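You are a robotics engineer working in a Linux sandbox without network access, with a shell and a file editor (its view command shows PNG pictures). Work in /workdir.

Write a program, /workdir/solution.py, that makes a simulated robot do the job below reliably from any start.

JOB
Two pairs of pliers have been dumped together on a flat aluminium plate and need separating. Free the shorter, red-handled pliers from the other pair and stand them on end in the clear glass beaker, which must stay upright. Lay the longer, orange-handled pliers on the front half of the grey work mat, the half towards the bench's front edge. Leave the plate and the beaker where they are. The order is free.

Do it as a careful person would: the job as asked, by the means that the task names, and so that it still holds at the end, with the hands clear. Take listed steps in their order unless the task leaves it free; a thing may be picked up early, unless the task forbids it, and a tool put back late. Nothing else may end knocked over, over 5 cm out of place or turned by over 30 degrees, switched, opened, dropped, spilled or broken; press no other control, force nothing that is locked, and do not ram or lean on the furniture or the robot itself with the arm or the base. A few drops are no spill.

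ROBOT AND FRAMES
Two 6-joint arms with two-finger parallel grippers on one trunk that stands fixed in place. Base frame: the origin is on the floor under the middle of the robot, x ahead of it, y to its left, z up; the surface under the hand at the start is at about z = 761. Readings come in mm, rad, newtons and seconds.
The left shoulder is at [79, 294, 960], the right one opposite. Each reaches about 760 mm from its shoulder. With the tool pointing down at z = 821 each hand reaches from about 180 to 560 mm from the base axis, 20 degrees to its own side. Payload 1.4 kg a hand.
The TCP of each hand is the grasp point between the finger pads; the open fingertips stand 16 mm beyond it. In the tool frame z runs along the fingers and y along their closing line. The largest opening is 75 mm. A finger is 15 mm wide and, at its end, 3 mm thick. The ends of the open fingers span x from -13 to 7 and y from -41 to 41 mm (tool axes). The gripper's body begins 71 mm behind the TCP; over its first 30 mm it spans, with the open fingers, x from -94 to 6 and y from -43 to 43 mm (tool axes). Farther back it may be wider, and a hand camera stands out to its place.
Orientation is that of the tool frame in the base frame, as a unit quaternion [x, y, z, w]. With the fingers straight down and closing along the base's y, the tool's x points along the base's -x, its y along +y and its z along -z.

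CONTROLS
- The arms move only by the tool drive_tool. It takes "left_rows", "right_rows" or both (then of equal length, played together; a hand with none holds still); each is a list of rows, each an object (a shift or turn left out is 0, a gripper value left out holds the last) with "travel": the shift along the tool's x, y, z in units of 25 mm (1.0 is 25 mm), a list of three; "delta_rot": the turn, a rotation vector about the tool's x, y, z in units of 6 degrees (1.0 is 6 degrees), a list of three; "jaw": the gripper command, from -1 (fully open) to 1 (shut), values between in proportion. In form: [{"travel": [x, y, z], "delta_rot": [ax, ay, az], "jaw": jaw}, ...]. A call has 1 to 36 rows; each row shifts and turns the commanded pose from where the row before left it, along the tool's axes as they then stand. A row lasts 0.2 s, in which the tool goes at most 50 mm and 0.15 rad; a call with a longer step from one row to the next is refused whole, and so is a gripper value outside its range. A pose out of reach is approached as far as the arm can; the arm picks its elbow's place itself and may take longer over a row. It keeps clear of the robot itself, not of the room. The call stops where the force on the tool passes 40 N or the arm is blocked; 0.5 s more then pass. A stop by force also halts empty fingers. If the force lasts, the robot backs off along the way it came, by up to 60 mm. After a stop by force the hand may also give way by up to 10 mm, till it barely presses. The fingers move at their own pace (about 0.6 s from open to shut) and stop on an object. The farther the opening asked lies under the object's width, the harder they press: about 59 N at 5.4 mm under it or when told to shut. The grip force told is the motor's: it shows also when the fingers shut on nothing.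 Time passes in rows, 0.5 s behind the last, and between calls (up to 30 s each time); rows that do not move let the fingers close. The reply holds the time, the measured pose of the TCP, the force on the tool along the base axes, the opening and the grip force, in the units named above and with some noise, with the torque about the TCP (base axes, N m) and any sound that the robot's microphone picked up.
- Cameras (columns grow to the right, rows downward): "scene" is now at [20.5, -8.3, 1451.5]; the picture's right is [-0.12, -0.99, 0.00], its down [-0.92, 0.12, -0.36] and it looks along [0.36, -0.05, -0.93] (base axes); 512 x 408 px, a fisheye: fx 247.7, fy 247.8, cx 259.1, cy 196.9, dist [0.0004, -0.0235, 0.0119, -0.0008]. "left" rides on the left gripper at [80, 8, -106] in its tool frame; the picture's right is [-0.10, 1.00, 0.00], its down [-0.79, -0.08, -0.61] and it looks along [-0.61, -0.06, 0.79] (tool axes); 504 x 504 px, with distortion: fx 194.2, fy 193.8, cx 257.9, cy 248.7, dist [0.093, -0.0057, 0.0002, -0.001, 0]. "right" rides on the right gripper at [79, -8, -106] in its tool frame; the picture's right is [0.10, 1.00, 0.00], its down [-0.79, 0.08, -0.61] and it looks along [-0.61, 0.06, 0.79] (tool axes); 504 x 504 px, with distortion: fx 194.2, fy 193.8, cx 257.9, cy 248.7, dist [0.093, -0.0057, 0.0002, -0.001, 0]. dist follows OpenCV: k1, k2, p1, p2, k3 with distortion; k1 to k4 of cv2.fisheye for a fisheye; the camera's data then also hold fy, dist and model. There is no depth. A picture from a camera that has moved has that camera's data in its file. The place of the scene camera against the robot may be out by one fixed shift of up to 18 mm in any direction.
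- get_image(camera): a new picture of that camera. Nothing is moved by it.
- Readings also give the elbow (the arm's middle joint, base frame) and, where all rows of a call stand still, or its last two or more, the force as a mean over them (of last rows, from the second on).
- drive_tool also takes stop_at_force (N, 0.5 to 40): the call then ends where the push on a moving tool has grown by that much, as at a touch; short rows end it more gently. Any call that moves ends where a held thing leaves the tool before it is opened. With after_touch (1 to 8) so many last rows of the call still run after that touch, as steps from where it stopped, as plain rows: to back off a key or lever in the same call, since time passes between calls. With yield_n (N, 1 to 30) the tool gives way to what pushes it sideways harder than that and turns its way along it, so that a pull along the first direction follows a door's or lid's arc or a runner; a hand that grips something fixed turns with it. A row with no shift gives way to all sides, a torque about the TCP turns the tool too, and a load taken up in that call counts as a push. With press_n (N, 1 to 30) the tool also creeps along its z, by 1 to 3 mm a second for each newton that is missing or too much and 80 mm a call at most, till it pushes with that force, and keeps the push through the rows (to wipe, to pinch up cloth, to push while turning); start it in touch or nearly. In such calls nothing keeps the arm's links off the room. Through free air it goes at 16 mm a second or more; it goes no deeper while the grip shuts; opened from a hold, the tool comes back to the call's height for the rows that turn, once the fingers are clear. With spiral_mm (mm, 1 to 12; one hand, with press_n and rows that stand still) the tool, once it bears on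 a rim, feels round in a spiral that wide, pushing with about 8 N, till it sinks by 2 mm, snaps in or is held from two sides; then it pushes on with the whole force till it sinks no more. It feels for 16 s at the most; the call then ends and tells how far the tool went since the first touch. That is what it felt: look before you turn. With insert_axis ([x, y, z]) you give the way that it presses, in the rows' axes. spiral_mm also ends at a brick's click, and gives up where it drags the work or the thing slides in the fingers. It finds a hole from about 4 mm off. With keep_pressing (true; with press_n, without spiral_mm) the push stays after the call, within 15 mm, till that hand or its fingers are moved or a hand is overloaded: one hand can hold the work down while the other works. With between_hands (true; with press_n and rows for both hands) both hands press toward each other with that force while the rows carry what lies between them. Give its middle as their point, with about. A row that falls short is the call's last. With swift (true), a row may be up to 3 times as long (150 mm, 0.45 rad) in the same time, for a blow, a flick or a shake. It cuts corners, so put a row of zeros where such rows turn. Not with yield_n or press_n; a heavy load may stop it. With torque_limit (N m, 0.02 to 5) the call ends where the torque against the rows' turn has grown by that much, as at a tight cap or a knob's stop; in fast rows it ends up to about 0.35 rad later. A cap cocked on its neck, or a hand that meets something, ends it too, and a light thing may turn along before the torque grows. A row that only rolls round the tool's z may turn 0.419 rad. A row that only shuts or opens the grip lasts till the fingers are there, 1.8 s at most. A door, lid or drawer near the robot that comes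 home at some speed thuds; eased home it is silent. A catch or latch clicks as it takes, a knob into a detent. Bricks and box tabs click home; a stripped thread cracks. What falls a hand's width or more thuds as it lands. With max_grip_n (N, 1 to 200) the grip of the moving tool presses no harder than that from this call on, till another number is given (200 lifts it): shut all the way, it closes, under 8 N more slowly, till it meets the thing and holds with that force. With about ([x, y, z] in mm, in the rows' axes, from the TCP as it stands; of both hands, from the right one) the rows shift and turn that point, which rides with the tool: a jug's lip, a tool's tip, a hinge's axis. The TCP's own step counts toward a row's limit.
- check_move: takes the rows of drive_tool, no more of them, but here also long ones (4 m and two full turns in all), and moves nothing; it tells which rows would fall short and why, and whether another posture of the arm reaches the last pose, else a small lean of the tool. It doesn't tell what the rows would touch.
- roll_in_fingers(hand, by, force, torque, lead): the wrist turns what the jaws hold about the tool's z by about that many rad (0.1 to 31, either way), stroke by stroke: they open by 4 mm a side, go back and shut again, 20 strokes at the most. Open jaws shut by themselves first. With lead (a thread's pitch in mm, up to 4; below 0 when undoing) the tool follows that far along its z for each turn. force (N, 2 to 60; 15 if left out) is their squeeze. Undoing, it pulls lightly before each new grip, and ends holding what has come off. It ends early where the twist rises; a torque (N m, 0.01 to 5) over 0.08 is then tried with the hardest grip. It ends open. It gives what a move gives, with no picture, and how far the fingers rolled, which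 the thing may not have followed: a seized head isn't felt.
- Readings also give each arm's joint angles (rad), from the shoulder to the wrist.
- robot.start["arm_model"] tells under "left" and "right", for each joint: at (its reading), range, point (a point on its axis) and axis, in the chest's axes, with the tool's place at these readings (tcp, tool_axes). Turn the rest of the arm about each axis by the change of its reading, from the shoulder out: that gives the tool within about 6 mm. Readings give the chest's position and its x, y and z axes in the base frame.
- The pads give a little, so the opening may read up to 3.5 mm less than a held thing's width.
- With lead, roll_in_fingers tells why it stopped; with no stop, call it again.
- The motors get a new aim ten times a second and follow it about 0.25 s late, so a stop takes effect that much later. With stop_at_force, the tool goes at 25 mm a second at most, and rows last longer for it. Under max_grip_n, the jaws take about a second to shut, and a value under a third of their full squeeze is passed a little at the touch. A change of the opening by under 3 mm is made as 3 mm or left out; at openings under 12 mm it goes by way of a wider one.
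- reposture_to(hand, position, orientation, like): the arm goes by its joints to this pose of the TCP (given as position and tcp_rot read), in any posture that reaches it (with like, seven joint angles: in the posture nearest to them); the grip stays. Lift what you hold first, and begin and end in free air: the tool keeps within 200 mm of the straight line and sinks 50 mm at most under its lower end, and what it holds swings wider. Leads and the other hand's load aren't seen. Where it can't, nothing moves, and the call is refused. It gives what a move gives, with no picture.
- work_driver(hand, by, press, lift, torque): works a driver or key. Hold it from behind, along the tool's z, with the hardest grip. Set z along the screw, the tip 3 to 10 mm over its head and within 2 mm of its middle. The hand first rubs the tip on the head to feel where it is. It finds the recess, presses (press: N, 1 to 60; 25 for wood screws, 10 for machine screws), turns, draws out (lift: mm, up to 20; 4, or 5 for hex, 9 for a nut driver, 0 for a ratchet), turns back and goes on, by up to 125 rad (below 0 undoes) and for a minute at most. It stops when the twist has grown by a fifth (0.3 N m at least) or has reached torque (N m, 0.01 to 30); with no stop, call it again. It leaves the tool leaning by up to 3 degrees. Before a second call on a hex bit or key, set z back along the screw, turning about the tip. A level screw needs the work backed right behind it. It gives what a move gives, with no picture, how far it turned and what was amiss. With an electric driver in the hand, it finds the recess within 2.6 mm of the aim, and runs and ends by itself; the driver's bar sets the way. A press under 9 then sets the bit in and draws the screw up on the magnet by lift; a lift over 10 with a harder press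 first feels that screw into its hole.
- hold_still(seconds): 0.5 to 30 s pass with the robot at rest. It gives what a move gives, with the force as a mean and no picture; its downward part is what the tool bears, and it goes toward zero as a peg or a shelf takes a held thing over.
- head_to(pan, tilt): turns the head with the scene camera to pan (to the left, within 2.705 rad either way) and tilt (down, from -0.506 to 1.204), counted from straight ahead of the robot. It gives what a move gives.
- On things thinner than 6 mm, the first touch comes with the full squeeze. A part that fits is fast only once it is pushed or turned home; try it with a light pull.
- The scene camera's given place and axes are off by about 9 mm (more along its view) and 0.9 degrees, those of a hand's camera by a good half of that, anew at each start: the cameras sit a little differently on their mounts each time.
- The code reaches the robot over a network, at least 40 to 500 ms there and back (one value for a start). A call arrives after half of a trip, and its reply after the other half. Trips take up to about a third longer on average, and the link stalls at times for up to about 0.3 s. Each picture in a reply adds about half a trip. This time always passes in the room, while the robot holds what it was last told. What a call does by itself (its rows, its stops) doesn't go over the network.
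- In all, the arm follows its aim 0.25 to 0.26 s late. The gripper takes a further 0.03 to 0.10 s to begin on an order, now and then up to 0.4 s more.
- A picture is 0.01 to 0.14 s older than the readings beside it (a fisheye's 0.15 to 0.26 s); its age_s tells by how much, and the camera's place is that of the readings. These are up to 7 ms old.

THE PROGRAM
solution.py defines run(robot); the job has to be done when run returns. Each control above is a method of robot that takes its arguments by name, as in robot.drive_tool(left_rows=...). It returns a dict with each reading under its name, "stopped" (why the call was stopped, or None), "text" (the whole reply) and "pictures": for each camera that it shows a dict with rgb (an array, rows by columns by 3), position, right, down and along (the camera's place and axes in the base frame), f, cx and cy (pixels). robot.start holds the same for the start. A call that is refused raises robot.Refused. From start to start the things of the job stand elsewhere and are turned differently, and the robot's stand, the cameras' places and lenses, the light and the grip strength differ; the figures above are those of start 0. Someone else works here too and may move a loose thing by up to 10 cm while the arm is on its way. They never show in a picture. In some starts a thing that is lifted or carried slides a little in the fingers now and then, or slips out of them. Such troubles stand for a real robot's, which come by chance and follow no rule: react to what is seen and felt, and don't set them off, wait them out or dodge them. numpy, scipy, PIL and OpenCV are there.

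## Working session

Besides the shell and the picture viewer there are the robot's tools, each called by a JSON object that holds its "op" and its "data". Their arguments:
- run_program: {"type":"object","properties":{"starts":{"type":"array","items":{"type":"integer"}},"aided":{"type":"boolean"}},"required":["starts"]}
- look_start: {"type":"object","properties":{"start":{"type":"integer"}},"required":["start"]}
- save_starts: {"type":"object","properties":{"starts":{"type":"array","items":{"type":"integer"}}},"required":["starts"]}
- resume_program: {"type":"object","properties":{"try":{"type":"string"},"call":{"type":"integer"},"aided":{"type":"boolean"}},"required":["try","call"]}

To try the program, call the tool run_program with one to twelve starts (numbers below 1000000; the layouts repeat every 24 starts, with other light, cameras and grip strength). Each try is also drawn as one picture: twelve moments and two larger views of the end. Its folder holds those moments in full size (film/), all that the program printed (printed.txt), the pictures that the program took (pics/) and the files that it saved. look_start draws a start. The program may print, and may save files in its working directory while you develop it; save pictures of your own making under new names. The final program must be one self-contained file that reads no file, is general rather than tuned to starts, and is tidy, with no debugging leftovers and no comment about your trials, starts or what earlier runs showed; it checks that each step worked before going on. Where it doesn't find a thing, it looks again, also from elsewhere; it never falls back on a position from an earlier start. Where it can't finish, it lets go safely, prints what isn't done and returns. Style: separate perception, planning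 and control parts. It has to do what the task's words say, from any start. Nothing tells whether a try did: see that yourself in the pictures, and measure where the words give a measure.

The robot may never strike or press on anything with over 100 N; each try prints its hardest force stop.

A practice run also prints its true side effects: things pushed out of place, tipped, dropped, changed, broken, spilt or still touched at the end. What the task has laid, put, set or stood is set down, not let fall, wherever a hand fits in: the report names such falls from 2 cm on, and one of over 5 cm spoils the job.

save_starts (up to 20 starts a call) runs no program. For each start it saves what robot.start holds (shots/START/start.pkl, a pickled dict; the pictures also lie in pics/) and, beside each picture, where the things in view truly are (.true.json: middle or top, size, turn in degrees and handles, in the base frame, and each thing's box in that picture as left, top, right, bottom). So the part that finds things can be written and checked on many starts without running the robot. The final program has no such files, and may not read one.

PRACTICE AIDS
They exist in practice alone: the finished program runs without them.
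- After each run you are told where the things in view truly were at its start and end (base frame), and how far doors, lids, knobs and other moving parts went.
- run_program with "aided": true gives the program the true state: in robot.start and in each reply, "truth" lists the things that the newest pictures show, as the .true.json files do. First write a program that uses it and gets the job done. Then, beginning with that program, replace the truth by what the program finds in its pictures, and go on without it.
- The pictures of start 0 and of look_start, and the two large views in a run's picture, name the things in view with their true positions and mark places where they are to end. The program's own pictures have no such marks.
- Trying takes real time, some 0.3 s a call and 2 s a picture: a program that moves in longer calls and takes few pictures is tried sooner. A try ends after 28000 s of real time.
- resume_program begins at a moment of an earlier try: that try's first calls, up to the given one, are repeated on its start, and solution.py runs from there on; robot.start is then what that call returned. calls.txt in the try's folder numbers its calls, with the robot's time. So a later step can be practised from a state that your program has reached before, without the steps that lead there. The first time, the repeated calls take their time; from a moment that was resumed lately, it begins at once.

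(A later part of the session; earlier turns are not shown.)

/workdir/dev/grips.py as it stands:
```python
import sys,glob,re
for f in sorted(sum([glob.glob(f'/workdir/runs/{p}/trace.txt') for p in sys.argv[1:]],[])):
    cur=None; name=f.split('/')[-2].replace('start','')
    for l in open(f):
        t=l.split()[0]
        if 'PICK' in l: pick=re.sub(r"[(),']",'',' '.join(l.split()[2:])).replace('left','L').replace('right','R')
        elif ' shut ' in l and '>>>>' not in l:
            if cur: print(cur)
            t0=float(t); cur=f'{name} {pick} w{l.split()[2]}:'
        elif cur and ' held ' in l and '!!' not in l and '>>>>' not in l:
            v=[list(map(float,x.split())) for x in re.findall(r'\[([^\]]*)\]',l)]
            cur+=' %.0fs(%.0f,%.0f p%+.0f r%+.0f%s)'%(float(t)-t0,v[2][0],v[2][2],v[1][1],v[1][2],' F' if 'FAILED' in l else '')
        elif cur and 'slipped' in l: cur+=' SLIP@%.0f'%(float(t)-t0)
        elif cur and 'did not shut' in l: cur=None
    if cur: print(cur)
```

{"op": "run_program", "data": {"starts": [72,81]}}

```text
start 72: the program ran to its end; ended at 548 s after 336 calls; force stops 0; side effects: none; picture: runs/063_start72/film.png
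truly, at the start (base frame, mm): pliers middle [320.0, 85.0, 789.0], turned -91.0 degrees; water pump pliers middle [320.0, 79.0, 777.0], turned -90.0 degrees; grey work mat top [530.0, 215.0, 762.0], turned -90.0 degrees; big fan flashlight button middle [490.0, 238.0, 910.0], slid to -0.0 (shut 0.0, open 1.0); lab beaker middle [350.0, -191.0, 808.0], turned -6.0 degrees; big fan flashlight middle [523.0, 228.0, 882.0], turned 73.0 degrees; aluminium cooling plate middle [320.0, 80.0, 765.0], turned -90.0 degrees; nail brush middle [460.0, -135.0, 778.0], turned -85.0 degrees; big fan flashlight tail cap middle [524.0, 228.0, 772.0], turned 73.0 degrees; cotton swab middle [495.0, -45.0, 764.0], turned -10.0 degrees; solder spool middle [491.0, -246.0, 782.0], turned -60.0 degrees; cotton swab middle [542.0, -144.0, 763.0], turned 4.0 degrees; cotton swab middle [546.0, -122.0, 763.0], turned -3.0 degrees; led board middle [550.0, -35.0, 764.0], turned -90.0 degrees; fine tweezers arm middle [584.0, -54.0, 765.0], turned to -0.0 degrees (shut 0.0, open 2.0); led board middle [590.0, -220.0, 762.0], turned -10.0 degrees
truly, at the end (base frame, mm): pliers middle [364.0, -180.0, 850.0], turned -98.0 degrees; beaker top [352.0, -191.0, 765.0], turned -6.0 degrees; water pump pliers middle [464.0, 276.0, 770.0], turned -92.0 degrees; grey work mat top [530.0, 215.0, 762.0], turned -90.0 degrees; big fan flashlight middle [514.0, 229.0, 882.0], turned 95.0 degrees; lab beaker middle [350.0, -191.0, 808.0], turned -6.0 degrees; battery pack middle [520.0, 475.0, 816.0], turned 60.0 degrees; battery cell middle [482.0, 556.0, 799.0], turned -90.0 degrees; soldering iron cord middle [493.0, -450.0, 767.0]; alcohol bottle cap middle [475.0, -685.0, 894.0], turned -80.0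 degrees; cell rack middle [465.0, 590.0, 776.0], turned -90.0 degrees; solder spool middle [491.0, -246.0, 782.0], turned -60.0 degrees; soldering iron middle [594.0, -330.0, 807.0], turned 0.0 degrees; big fan flashlight tail cap middle [515.0, 229.0, 772.0], turned 94.0 degrees; alcohol bottle middle [475.0, -685.0, 830.0], turned -80.0 degrees; solder station heat dial middle [579.0, -511.0, 795.0], turned to -120.0 degrees (shut -120.0, open 120.0)
truly, parts that move: big fan flashlight button slides from 0 (shut) to 1 (open) mm: -0 at the start, -0 to -0 on the way, -0 at the end; fine tweezers arm turns from 0 (shut) to 2 (open) degrees: -0 at the start, -0 to -0 on the way, -0 at the end; solder station heat dial turns from -120 (shut) to 120 (open) degrees: -120 at the start, -120 to -120 on the way, -120 at the end; charger go key slides from 0 (shut) to 2 (open) mm: -0 at the start, -0 to -0 on the way, -0 at the end; big fan flashlight cooling fan turns from 0 (shut) to 360 (open) degrees: -0 at the start, -0 to -0 on the way, 0 at the end; solder station power switch turns from -12 (shut) to 12 (open) degrees: -12 at the start, -12 to -12 on the way, -12 at the end; charger lid turns from 0 (shut) to 105 (open) degrees: -0 at the start, -0 to -0 on the way, -0 at the end; black tweezers arm turns from 0 (shut) to 4 (open) degrees: -0 at the start, -0 to -0 on the way, -0 at the end
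42 Setback: the red pliers have come loose in the fingers.
50 Setback: the left arm was stopped: stopped in row 26 (left hand): the held thing left the tool; the commanded pose is now the measured one.
52 Setback: the red pliers have slipped out of the fingers.
90 Setback: the fingers did not shut on the red pliers alone.
224 Setback: the red pliers have slipped out of the fingers.
260 Setback: the red pliers have slipped out of the fingers.
308 Setback: induced shift.
410 Setback: induced shift.
417 Setback: induced.
446 Setback: the orange pliers have slipped out of the fingers.
T 548

start 81: the program ran to its end; ended at 487 s after 278 calls; force stops 0; side effects: none; picture: runs/063_start81/film.png
truly, at the start (base frame, mm): pliers middle [370.0, 135.0, 789.0], turned -91.0 degrees; beaker top [305.0, -120.0, 765.0], turned -64.0 degrees; water pump pliers middle [370.0, 129.0, 777.0], turned -90.0 degrees; grey work mat top [580.0, 265.0, 762.0], turned -90.0 degrees; lab beaker middle [304.0, -118.0, 808.0], turned -64.0 degrees; aluminium cooling plate middle [370.0, 130.0, 765.0], turned -90.0 degrees; big fan flashlight middle [573.0, 278.0, 882.0], turned 73.0 degrees; big fan flashlight tail cap middle [574.0, 278.0, 772.0], turned 73.0 degrees; nail brush middle [510.0, -85.0, 778.0], turned -85.0 degrees; cotton swab middle [545.0, 5.0, 764.0], turned -10.0 degrees; solder spool middle [541.0, -196.0, 782.0], turned -60.0 degrees; cotton swab middle [592.0, -94.0, 763.0], turned 4.0 degrees; cotton swab middle [596.0, -72.0, 763.0], turned -3.0 degrees; battery pack middle [570.0, 525.0, 816.0], turned 60.0 degrees; led board middle [600.0, 15.0, 764.0], turned -90.0 degrees; fine tweezers arm middle [634.0, -4.0, 765.0], turned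 to -0.0 degrees (shut 0.0, open 2.0)
truly, at the end (base frame, mm): pliers middle [319.0, -118.0, 850.0], turned -133.0 degrees; beaker top [305.0, -120.0, 765.0], turned -64.0 degrees; water pump pliers middle [511.0, 173.0, 770.0], turned 93.0 degrees; grey work mat top [580.0, 265.0, 762.0], turned -90.0 degrees; big fan flashlight middle [573.0, 278.0, 882.0], turned 73.0 degrees; lab beaker middle [304.0, -118.0, 808.0], turned -64.0 degrees; alcohol bottle cap middle [525.0, -635.0, 894.0], turned -80.0 degrees; soldering iron cord middle [543.0, -400.0, 767.0]; battery pack middle [570.0, 525.0, 816.0], turned 60.0 degrees; aluminium cooling plate middle [371.0, 129.0, 765.0], turned -90.0 degrees; battery cell middle [532.0, 606.0, 799.0], turned -90.0 degrees; alcohol bottle middle [525.0, -635.0, 830.0], turned -80.0 degrees; big fan flashlight tail cap middle [574.0, 278.0, 772.0], turned 73.0 degrees; cell rack middle [515.0, 640.0, 776.0], turned -90.0 degrees; solder spool middle [541.0, -196.0, 782.0], turned -60.0 degrees; soldering iron middle [644.0, -280.0, 807.0], turned 0.0 degrees
truly, parts that move: fine tweezers arm turns from 0 (shut) to 2 (open) degrees: -0 at the start, -0 to -0 on the way, -0 at the end; solder station heat dial turns from -120 (shut) to 120 (open) degrees: -120 at the start, -120 to -120 on the way, -120 at the end; big fan flashlight button slides from 0 (shut) to 1 (open) mm: -0 at the start, -0 to -0 on the way, -0 at the end; big fan flashlight cooling fan turns from 0 (shut) to 360 (open) degrees: -0 at the start, -0 to -0 on the way, -0 at the end; charger go key slides from 0 (shut) to 2 (open) mm: -0 at the start, -0 to -0 on the way, -0 at the end; charger lid turns from 0 (shut) to 105 (open) degrees: -0 at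 the start, -0 to -0 on the way, -0 at the end
36 Setback: the red pliers have slipped out of the fingers.
178 Setback: the red pliers have slipped out of the fingers.
233 Setback: induced shift.
327 Setback: the orange pliers have slipped out of the fingers.
404 Setback: induced shift.
412 Setback: induced.
T 486
```

```bash
cd /workdir; python3 dev/grips.py 039_start72 039_start81 063_start72 063_start81 039_start79 062_start79 040_start83 062_start83 | cut -c1-220; sed -n '/400.*LAY\|39[0-9]\.[0-9] LAY/,$p' runs/063_start72/trace.txt | cut -c1-170 | sed -E 's/ +/ /g' | grep -v "propped\|near" | head -70; ls runs/063_start72/pics | grep png | tr '\n' ' ' | tail -c 700
```

```text
039_72 red [handles finish] 0.87 L 12 1 20 -5.7 75 w53.6: 4s(8,13 p-0 r-0) 4s(-28,25 p+25 r-0 F) 15s(8,13 p+0 r-0) 18s(8,13 p+0 r+0) 21s(7,13 p+0 r-0) 27s(7,13 p+0 r-0) 29s(7,13 p+0 r+0) 39s(7,13 p+1 r+0)
039_72 orange [handles finish] 0.60 L 50 -1 0 0.0 75 w51.7: 4s(49,12 p+0 r-0) 7s(49,12 p+0 r+0) 10s(49,12 p+0 r+0) 12s(49,12 p+0 r+0) 22s(49,13 p+0 r-0)
039_79 red [handles finish] 0.65 L 4 1 30 -6.2 75 w53.8: 4s(-9,10 p+5 r-5) 4s(7,26 p-41 r-3 F) 16s(-9,10 p+0 r-0) 19s(-9,10 p+0 r-0) 23s(-9,10 p-0 r-0) 28s(-9,10 p-0 r-0) 38s(-9,10 p-0 r-0)
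039_79 orange [handles finish] 0.63 R 50 1 0 0.0 74 w52.3: 4s(52,11 p-0 r-0) 14s(52,12 p+0 r-0) 19s(52,12 p+0 r-0) 22s(52,12 p+0 r-0) 35s(52,12 p-0 r-0)
039_81 red [handles finish] 1.02 L 12 1 25 -4.0 75 w52.7: SLIP@5
039_81 red [handles finish] 0.87 L 12 1 30 3.0 75 w54.0: 4s(5,13 p-0 r-0) 4s(-18,26 p+0 r-0 F) 18s(4,12 p+0 r-0) 22s(4,12 p+0 r-0) 27s(5,13 p+0 r-0) 32s(5,13 p+0 r-0) 52s(5,13 p+0 r-0)
039_81 orange [head] 0.90 L 88 -1 0 0.0 75 w50.2:
039_81 orange [handles finish] 0.88 L 50 1 12 0.0 75 w52.5: SLIP@4
039_81 orange [handles finish] 0.83 L 50 1 12 0.0 75 w52.7: SLIP@5
039_81 orange [handles finish] 0.83 L 50 1 12 0.0 75 w52.9: 4s(48,15 p-3 r+0) 16s(48,15 p-1 r+0) 19s(49,14 p-0 r-0) 23s(49,14 p-0 r-0) 41s(50,14 p-0 r+0)
040_83 red [handles finish] 0.78 L 12 1 25 -6.0 75 w54.9: 4s(7,13 p-0 r-0) 4s(-21,28 p+12 r-0 F) 17s(7,13 p+1 r-0) 22s(7,13 p+0 r+0) 27s(7,13 p+0 r+0) 31s(7,13 p+0 r+0) 47s(6,13 p-0 r+0)
040_83 orange [handles finish] 0.83 L 50 1 24 0.0 74 w53.0: 4s(47,12 p-0 r-0) 18s(50,10 p-1 r+0) 22s(50,10 p+0 r+0) 26s(50,10 p+0 r+0) 39s(50,10 p+0 r+0)
062_79 red [handles finish] 0.74 L 4 1 30 -6.0 75 w52.8: 4s(-2,12 p-1 r-0) 16s(-2,12 p-0 r-0) 49s(-2,12 p+0 r-0) 52s(-2,12 p+0 r-0) 57s(-2,12 p+0 r-0) 59s(-2,13 p-0 r-0) 70s(-2,13 p-0 r-0)
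062_79 orange [handles finish] 0.65 R 50 1 0 0.0 74 w52.3: 4s(52,11 p-0 r-0) 13s(52,12 p+0 r-0) SLIP@48
062_79 orange [handles finish] 0.80 R 50 1 12 0.0 75 w53.3: 4s(50,14 p+0 r-0) 7s(49,14 p+0 r-0) 9s(49,14 p-0 r-0) 12s(49,14 p-0 r+0) 28s(49,14 p-0 r+0)
062_83 red [handles finish] 0.78 L 12 1 25 -5.5 75 w53.5: 4s(7,12 p-0 r-0) 17s(7,13 p+0 r-0) SLIP@53
062_83 red [head put_aside] 0.57 R 96 -1 17 -4.9 54 w24.1: 4s(87,12 p-0 r-1) 21s(87,11 p-0 r-0) SLIP@24
062_83 red [head] 0.90 R 96 -1 12 -0.1 61 w24.3:
062_83 red [handles finish] 1.00 R 12 1 25 0.0 74 w53.7: 4s(8,14 p+0 r-0) 18s(8,14 p+0 r+0) 21s(8,14 p+0 r-0) 24s(8,15 p+0 r+0) 32s(8,15 p+0 r-0) 34s(8,15 p+0 r-0) 48s(8,15 p-0 r-0)
062_83 orange [handles finish] 0.80 L 50 1 12 0.0 75 w52.2: SLIP@3
062_83 orange [handles finish] 0.83 L 50 1 0 0.0 74 w52.1: SLIP@4
062_83 orange [handles finish] 0.83 L 50 1 12 0.0 75 w52.2: 4s(52,8 p-5 r-1) 16s(52,8 p-0 r-0) 50s(52,8 p-0 r+0) 55s(52,8 p-0 r+0) 57s(52,8 p-0 r+0) 69s(52,8 p-0 r+0)
063_72 red [handles finish] 0.86 L 12 1 20 -5.7 75 w54.0: 4s(9,12 p-0 r-0) SLIP@23
063_72 red [head put_aside] 0.85 L 96 -1 39 0.3 52 w24.3: 4s(103,13 p+0 r-0) 21s(103,9 p-6 r-0) 23s(103,10 p-0 r-0) 25s(103,10 p-0 r+0) 34s(104,11 p+1 r+0)
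063_72 red [handles finish] 1.02 L 12 1 25 1.5 75 w54.0: SLIP@4
063_72 red [handles finish] 1.02 L 12 1 25 0.0 68 w53.6: SLIP@3
063_72 red [handles finish] 1.02 L 12 1 25 0.0 66 w53.6: 4s(9,11 p+0 r-0) 10s(10,11 p+1 r+0) 18s(10,11 p+0 r-0) 20s(10,11 p+0 r-0) 22s(10,11 p+0 r+0) 28s(10,12 p+0 r+0) 31s(10,12 p+0 r+0) 42s(10,12 p-0 r+0)
063_72 orange [handles finish] 0.62 L 30 1 24 0.0 74 w55.5: 4s(29,11 p+0 r-0) 16s(29,11 p+0 r-0) 18s(30,12 p+1 r-0) 21s(30,12 p+0 r-0) 29s(30,12 p+0 r-0) 55s(30,12 p+0 r+0) SLIP@58
063_72 orange [handles put_aside] 0.12 L 8 -1 -22 0.0 75 w57.8: 4s(-1,10 p+0 r-0) 7s(-1,10 p+0 r-0) 9s(-2,10 p+0 r-0) 12s(-2,11 p+2 r+0) 20s(-3,10 p+1 r+0)
063_81 red [handles finish] 1.02 L 12 1 25 -4.0 75 w52.3: SLIP@4
063_81 red [head put_aside] 0.59 L 95 -1 7 -0.8 35 w24.1: 4s(95,9 p-1 r-0) 10s(93,7 p-5 r-2) 12s(93,7 p-0 r-0) 14s(93,8 p+0 r+0) 31s(93,8 p+0 r+0)
063_81 red [handles finish] 1.02 L 12 1 25 0.0 74 w54.0: SLIP@4
063_81 red [handles finish] 1.01 L 12 1 25 0.0 75 w54.0: 4s(5,12 p-3 r-1) 19s(6,12 p+0 r+0) 27s(6,12 p+0 r-0) 29s(6,12 p+0 r-0) 35s(6,12 p+0 r-0) 37s(6,12 p-0 r-0) 50s(6,12 p-0 r-0)
063_81 orange [handles finish] 0.85 L 30 1 0 0.0 74 w55.2: SLIP@4
063_81 orange [handles finish] 0.83 L 50 1 12 0.0 75 w52.7: 4s(49,11 p+0 r+0) 16s(50,10 p-1 r+0) 20s(50,10 p-0 r-0) 27s(50,10 p-0 r-0) 35s(50,9 p-0 r-0) 72s(50,9 p-1 r-0) 74s(51,8 p-1 r-0) 78s(51,8 p-0 r+0) 94s(51,8 p+0 
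392.7 LAY 0.58 (array([451.9, 194.2, 775.7]), array([ 93., 0., -15.]))
405.3 sweep left 54.7 [409.9 171.2 865.6] lag [-3.1 -2.7 -6.8] 2.0deg
405.3 #54 held 35/48 change [-0.3 0.7 -0. ] [-0.7 0.4 -0. ] grip at [29.2 -0.3 10.9] splay -0.1
405.3 #54 ground 64/82
405.3 #54 tie d [ 0.4 2.7 16.9] offset [-7.8 10.9 10.6] twist [1.2 3.1 0. ]
407.0 move to [405. 182.3 841.3] left [ 0.6 -2.4 1.5] 0.7deg lag [-1.4 -4.3 -5.3]
407.0 #55 held 37/48 change [-0.5 -0. -0.1] [ 0.2 0.8 -0. ] grip at [29.6 -0.4 11.5] splay -0.1
407.0 #55 ground 55/73
407.0 #55 tie d [-2.6 0.9 0.1] offset [-10.4 11.8 10.6] twist [ 0.1 3.1 -0.6]
409.9 move to [450. 182.6 806.9] left [-0.4 -0.4 0.6] 0.3deg lag [-3.9 -5. -7.5]
409.9 #56 held 34/48 change [-0.3 0.2 -0. ] [-0.5 0.3 -0. ] grip at [29.8 -0.3 11.7] splay -0.0
409.9 >>>> Setback: induced shift.
411.8 move to [404.1 181.5 843.4] left [ 0.6 2.8 -7.1] 1.7deg lag [ -2.5 -1.5 -14. ]
413.3 move to [403.3 182.9 876.1] left [-0.2 1.7 -1. ] 0.9deg lag [ -2.7 0.2 -15. ]
414.6 squeeze 54.7 fingers 5 [ 5. -0.1 -1.9]
414.6 LAY 0.58 (array([451.9, 194.2, 775.7]), array([ 93., 0., -15.]))
417.4 sweep left 54.7 [412.8 168.6 848.5] lag [-2.4 -2.5 -7.9] 2.5deg
417.4 #57 held 37/48 change [-0.2 -0.2 -0. ] [ 0.5 0.1 -0. ] grip at [30. -0.4 11.7] splay -0.1
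417.4 >>>> Setback: induced.
419.0 squeeze 54.7 fingers 5 [ 5. -0.1 -1.9]
431.0 sweep left 53.2 [308.1 401.7 908.8] lag [-0.3 3.5 -0.6] 1.2deg
432.2 standing 52
432.2 #58 SCENE plate [312.8 75. ] rim [ 352.3 -190.5] stands True {'orange': [356, 481, 769, -102, 2, 62]}
432.2 LAY 0.52 (array([453.4, 256.3, 775.7]), array([-87., -0., 15.]))
444.1 sweep left 53.2 [408.6 262.4 865. ] lag [-2. 6.7 -6.6] 2.8deg
444.1 #59 held 39/48 change [-0.1 -1.1 -0.1] [1.1 0.2 0. ] grip at [30.1 0.2 11.9] splay -0.4
444.1 #59 ground 70/121
444.1 #59 tie d [-14.1 -8.3 10.3] offset [-20.3 3. 5.6] twist [ 1.1 3.1 -1.4]
446.4 !! drive_tool stopped in row 3 (left hand): the held thing left the tool; the commanded pose is now the measured one | []
446.4 >>>> Setback: the orange pliers have slipped out of the fingers.
447.7 move to [388.8 264.3 870.9] left [ 0.8 -0.7 -2.5] 0.7deg lag [ 0.8 -0.7 -2.5]
451.3 sweep left 0.0 [ 258.7 410.7 1032.7] lag [ 2.5 -0.1 -2.1] 0.4deg
452.5 standing 52
452.5 #60 SCENE plate [313. 74.7] rim [ 352.7 -190.5] stands True {'orange': [409, 292, 769, -72, 2, 94]}
452.5 PICK orange ['handles', 'finish'] ('0.15', 'left', 8, -1, -22, 0.0, 75)
452.5 PICK orange ['handles', 'put_aside'] ('0.15', 'left', 8, -1, -22, 0.0, 75)
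468.3 sweep left 74.9 [416.9 284.7 889.5] lag [2.3 3.9 6. ] 1.1deg
468.3 #61 ground 164/170
468.3 #61 tie d [ -5.9 -10.3 4.6] offset [-12.1 1. -0.1] twist [ 4.4 2. -2.8]
468.3 PICK orange ['handles', 'finish'] ('0.07', 'left', 50, 1, 12, 0.0, 75)
468.3 PICK orange ['handles', 'put_aside'] ('0.07', 'left', 50, 1, 12, 0.0, 75)
480.4 sweep left 74.9 [435.9 240.5 876.3] lag [ 0.3 -0.7 -3.4] 0.9deg
480.4 #62 ground 93/113
480.4 #62 tie d [-4. 1.2 9.2] offset [-16.1 2.2 9.2] twist [-1.8 0.4 -1.3]
480.4 PICK orange ['handles', 'finish'] ('0.12', 'left', 8, -1, -22, 0.0, 75)
480.4 PICK orange ['handles', 'put_aside'] ('0.12', 'left', 8, -1, -22, 0.0, 75)
492.6 sweep left 74.9 [418.8 295.6 865. ] lag [-5.3 4.5 -7.1] 2.3deg
492.6 #63 ground 150/159
492.6 #63 tie d [ 4. -1.6 -9.1] offset [-12.1 0.6 0.1] twist [ 4.5 1.8 -2.8]
496.0 move to [407.4 292.3 822.3] left [-1.5 -0.2 0.6] 0.4deg lag [-0.1 5. 0.9]
496.0 #64 ground 119/127
496.0 #64 tie d [-0.6 1. -2.2] offset [-12.7 1.6 -2.1] twist [ 4.3 1.7 -3.1]
500.7 move to [407.4 293.4 800.1] left [ 0.6 0.3 -0.6] 0.2deg lag [ 1. -1.9 2. ]
500.7 #65 ground 105/119
500.7 #65 tie d [ 0.1 -2.2 0.3] offset [-12.7 -0.5 -1.8] twist [ 4.4 1.6 -2.7]
503.4 move to [407.4 293.5 789.4] left [ 0.1 0.1 -0.2] 0.2deg lag [ 3. -1.7 4.1]
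503.4 #66 ground 106/116
503.4 #66 tie d [-0. 0.1 0.6] offset [-12.7 -0.5 -1.3] twist [ 4.4 1.7 -2.7]
507.2 move to [407.3 293.8 785.9] left [-0.7 0. -1. ] 0.5deg lag [-1. -2.4 1.2]
512.4 touch True F 8.5 tips z 764.7 lag [-0.8 -2.5 12.4]
513.8 shut 57.8 fingers 5 [ 5. -0.1 -1.9]
517.7 #67 held 80/82 change [ 0.6 -0.3 -0. ] [-3.7 0.5 -0.3] grip at [-1.1 0.3 10.2] splay -0.1
517.7 #67 ground 92/94
517.7 #67 tie d [-0. -0.4 -0.4] offset [-12.7 -0.9 -1.7] twist [ 4.7 1.6 -2.8]
517.7 LAY 0.56 (array([450. , 280.2, 773.1]), array([-91., 0., 8.]))
520.5 sweep left 57.8 [414.5 325.2 862.1] lag [-2.6 1.9 -2.7] 1.4deg
520.5 #68 held 81/82 change [ 0.3 0.2 -0.1] [ 0.1 0.2 -0.3] grip at [-1.4 0.1 10.3] splay -0.1
520.5 #68 ground 73/77
520.5 #68 tie d [-0.2 -3.6 0.7] offset [-12.9 -4.5 -1. ] twist [ 4.7 -0.1 -2.7]
522.9 move to [404.2 322.7 838.2] left [-0.8 0.3 -0.1] 0.2deg lag [ -6.9 1.9 -11.2]
png 105_left.png 109_left.png 112_left.png 115_left.png 126_left.png 134_scene.png 138_left.png 141_left.png 147_left.png 151_left.png 166_scene.png 170_left.png 174_left.png 177_left.png 179_left.png 187_scene.png 190_left.png 195_left.png 199_left.png 202_left.png 212_left.png 215_left.png 223_left.png 225_left.png 228_left.png 233_left.png 237_left.png 251_left.png 259_scene.png 261_left.png 263_left.png 270_left.png 275_left.png 287_left.png 291_left.png 293_left.png 296_left.png 301_left.png 307_scene.png 309_left.png 314_scene.png 317_left.png 321_left.png 324_left.png 327_left.png 332_left.png 335_left.png 349_left.png 351_left.png 354_left.png 357_left.png 368_left.png 375_scene.png 
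```

```bash
cd /workdir; ls dev; wc -l src/*.py
```

```text
a.png
b.png
c1.py
c2.py
c3.py
c4.py
c5.py
c6.py
c7.py
cam.py
cams5.pkl
common.py
cover.pkl
dbg.py
e1.py
e2.py
e3.py
e4.py
e60.py
ed.py
endfilm.py
ends.py
exp_body.py
exp_head.py
exp_late.py
exp_lift.py
exp_park.py
exp_piles.py
exp_shift.py
exp_touch.py
explib.py
fake.py
few.sh
fits.pkl
grips.py
k1.py
key.sh
kin.py
lays.py
load.py
mont.py
pl.py
reg2_new.pkl
reg2_old.pkl
reg_new.pkl
reg_old.pkl
reg_v1.pkl
reg_v2.pkl
rimdata.py
rims.pkl
scenes.pkl
scenes0.png
scenes1.png
scenes2.pkl
shifts.py
show.py
show2.py
slips.py
slips2.py
solution_final_1.py
solution_final_2.py
solution_final_3.py
src_011
src_013
src_017
src_020
src_022
src_023
src_030
src_035
src_039
src_040
src_044
src_046
src_053
src_055
src_058
still.pkl
t0.py
t1.py
t10.py
t100.py
t2.py
t20.py
t21.py
t22.py
t23.py
t24.py
t25.py
t26.py
t27.py
t28.py
t29.py
t3.py
t30.py
t31.py
t4.py
t40.py
t41.py
t42.py
t43.py
t44.py
t45.py
t46.py
t47.py
t48.py
t49.py
t5.py
t50.py
t51.py
t52.py
t53.py
t54.py
t55.py
t56.py
t57.py
t58.py
t59.py
t6.py
t60.py
t61.py
t62.py
t63.py
t7.py
t70.py
t71.pkl
t71.py
t72.py
t73.py
t74.pkl
t74.py
t75.pkl
t75.py
t76.py
t77.py
t8.py
t80.py
t81.py
t82.py
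t83.pkl
t83.py
t84.py
t9.py
t90.pkl
t90.py
t91.pkl
t91.py
t92.py
t93.pkl
t93.py
t94.pkl
t94.py
t95.py
t96.py
t97.py
t98.py
t99.py
t_132.py
t_c.py
t_carry.py
t_carry2.py
t_carry3.py
t_cmp.py
t_excess.py
t_lean.py
t_pic.py
t_reg.py
t_reg2.py
t_rimvis.py
t_shut.py
t_st.py
t_stands.py
t_still.py
t_wb.py
t_wb2.py
t_wb3.py
wb.pkl
  103 src/p0_base.py
  381 src/p1a_perception.py
  191 src/p1b_survey.py
  105 src/p1c_hand.py
  546 src/p2_planning.py
  594 src/p3_control.py
 1920 total
```

```bash
cd /workdir; ls runs | tail -8; ls runs/063_start72; cat runs/063_start72/printed.txt; cat dev/mont.py
```

```text
059_start136
060_start135
061_start132
062_start79
062_start83
062_start87
063_start72
063_start81
calls.txt
film
film.png
pics
printed.txt
solution.py
trace.pkl
trace.txt
42 Setback: the red pliers have come loose in the fingers.
50 Setback: the left arm was stopped: stopped in row 26 (left hand): the held thing left the tool; the commanded pose is now the measured one.
52 Setback: the red pliers have slipped out of the fingers.
90 Setback: the fingers did not shut on the red pliers alone.
224 Setback: the red pliers have slipped out of the fingers.
260 Setback: the red pliers have slipped out of the fingers.
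308 Setback: induced shift.
410 Setback: induced shift.
417 Setback: induced.
446 Setback: the orange pliers have slipped out of the fingers.
T 548
import sys
from PIL import Image, ImageDraw
cols,size=int(sys.argv[1]),int(sys.argv[2]); box=eval(sys.argv[3]); fs=sys.argv[4:]
h=int(size*(box[3]-box[1])/(box[2]-box[0]))
M=Image.new('RGB',(cols*size,h*((len(fs)+cols-1)//cols)))
for i,f in enumerate(fs):
    im=Image.open(f).convert('RGB').crop(box).resize((size,h),Image.LANCZOS)
    ImageDraw.Draw(im).text((4,4),f.split('/')[-1],fill='yellow'); M.paste(im,(i%cols*size,i//cols*h))
M.save('/workdir/dev/a.png')
```

```bash
cd /workdir; ls runs/063_start72/pics | grep scene.png | tr '\n' ' '; python3 dev/mont.py 4 380 "(140,60,400,260)" $(ls runs/063_start72/pics/*_scene.png | tail -12)
```

```text
000_scene.png 005_scene.png 034_scene.png 074_scene.png 134_scene.png 166_scene.png 187_scene.png 259_scene.png 307_scene.png 314_scene.png 375_scene.png 
```

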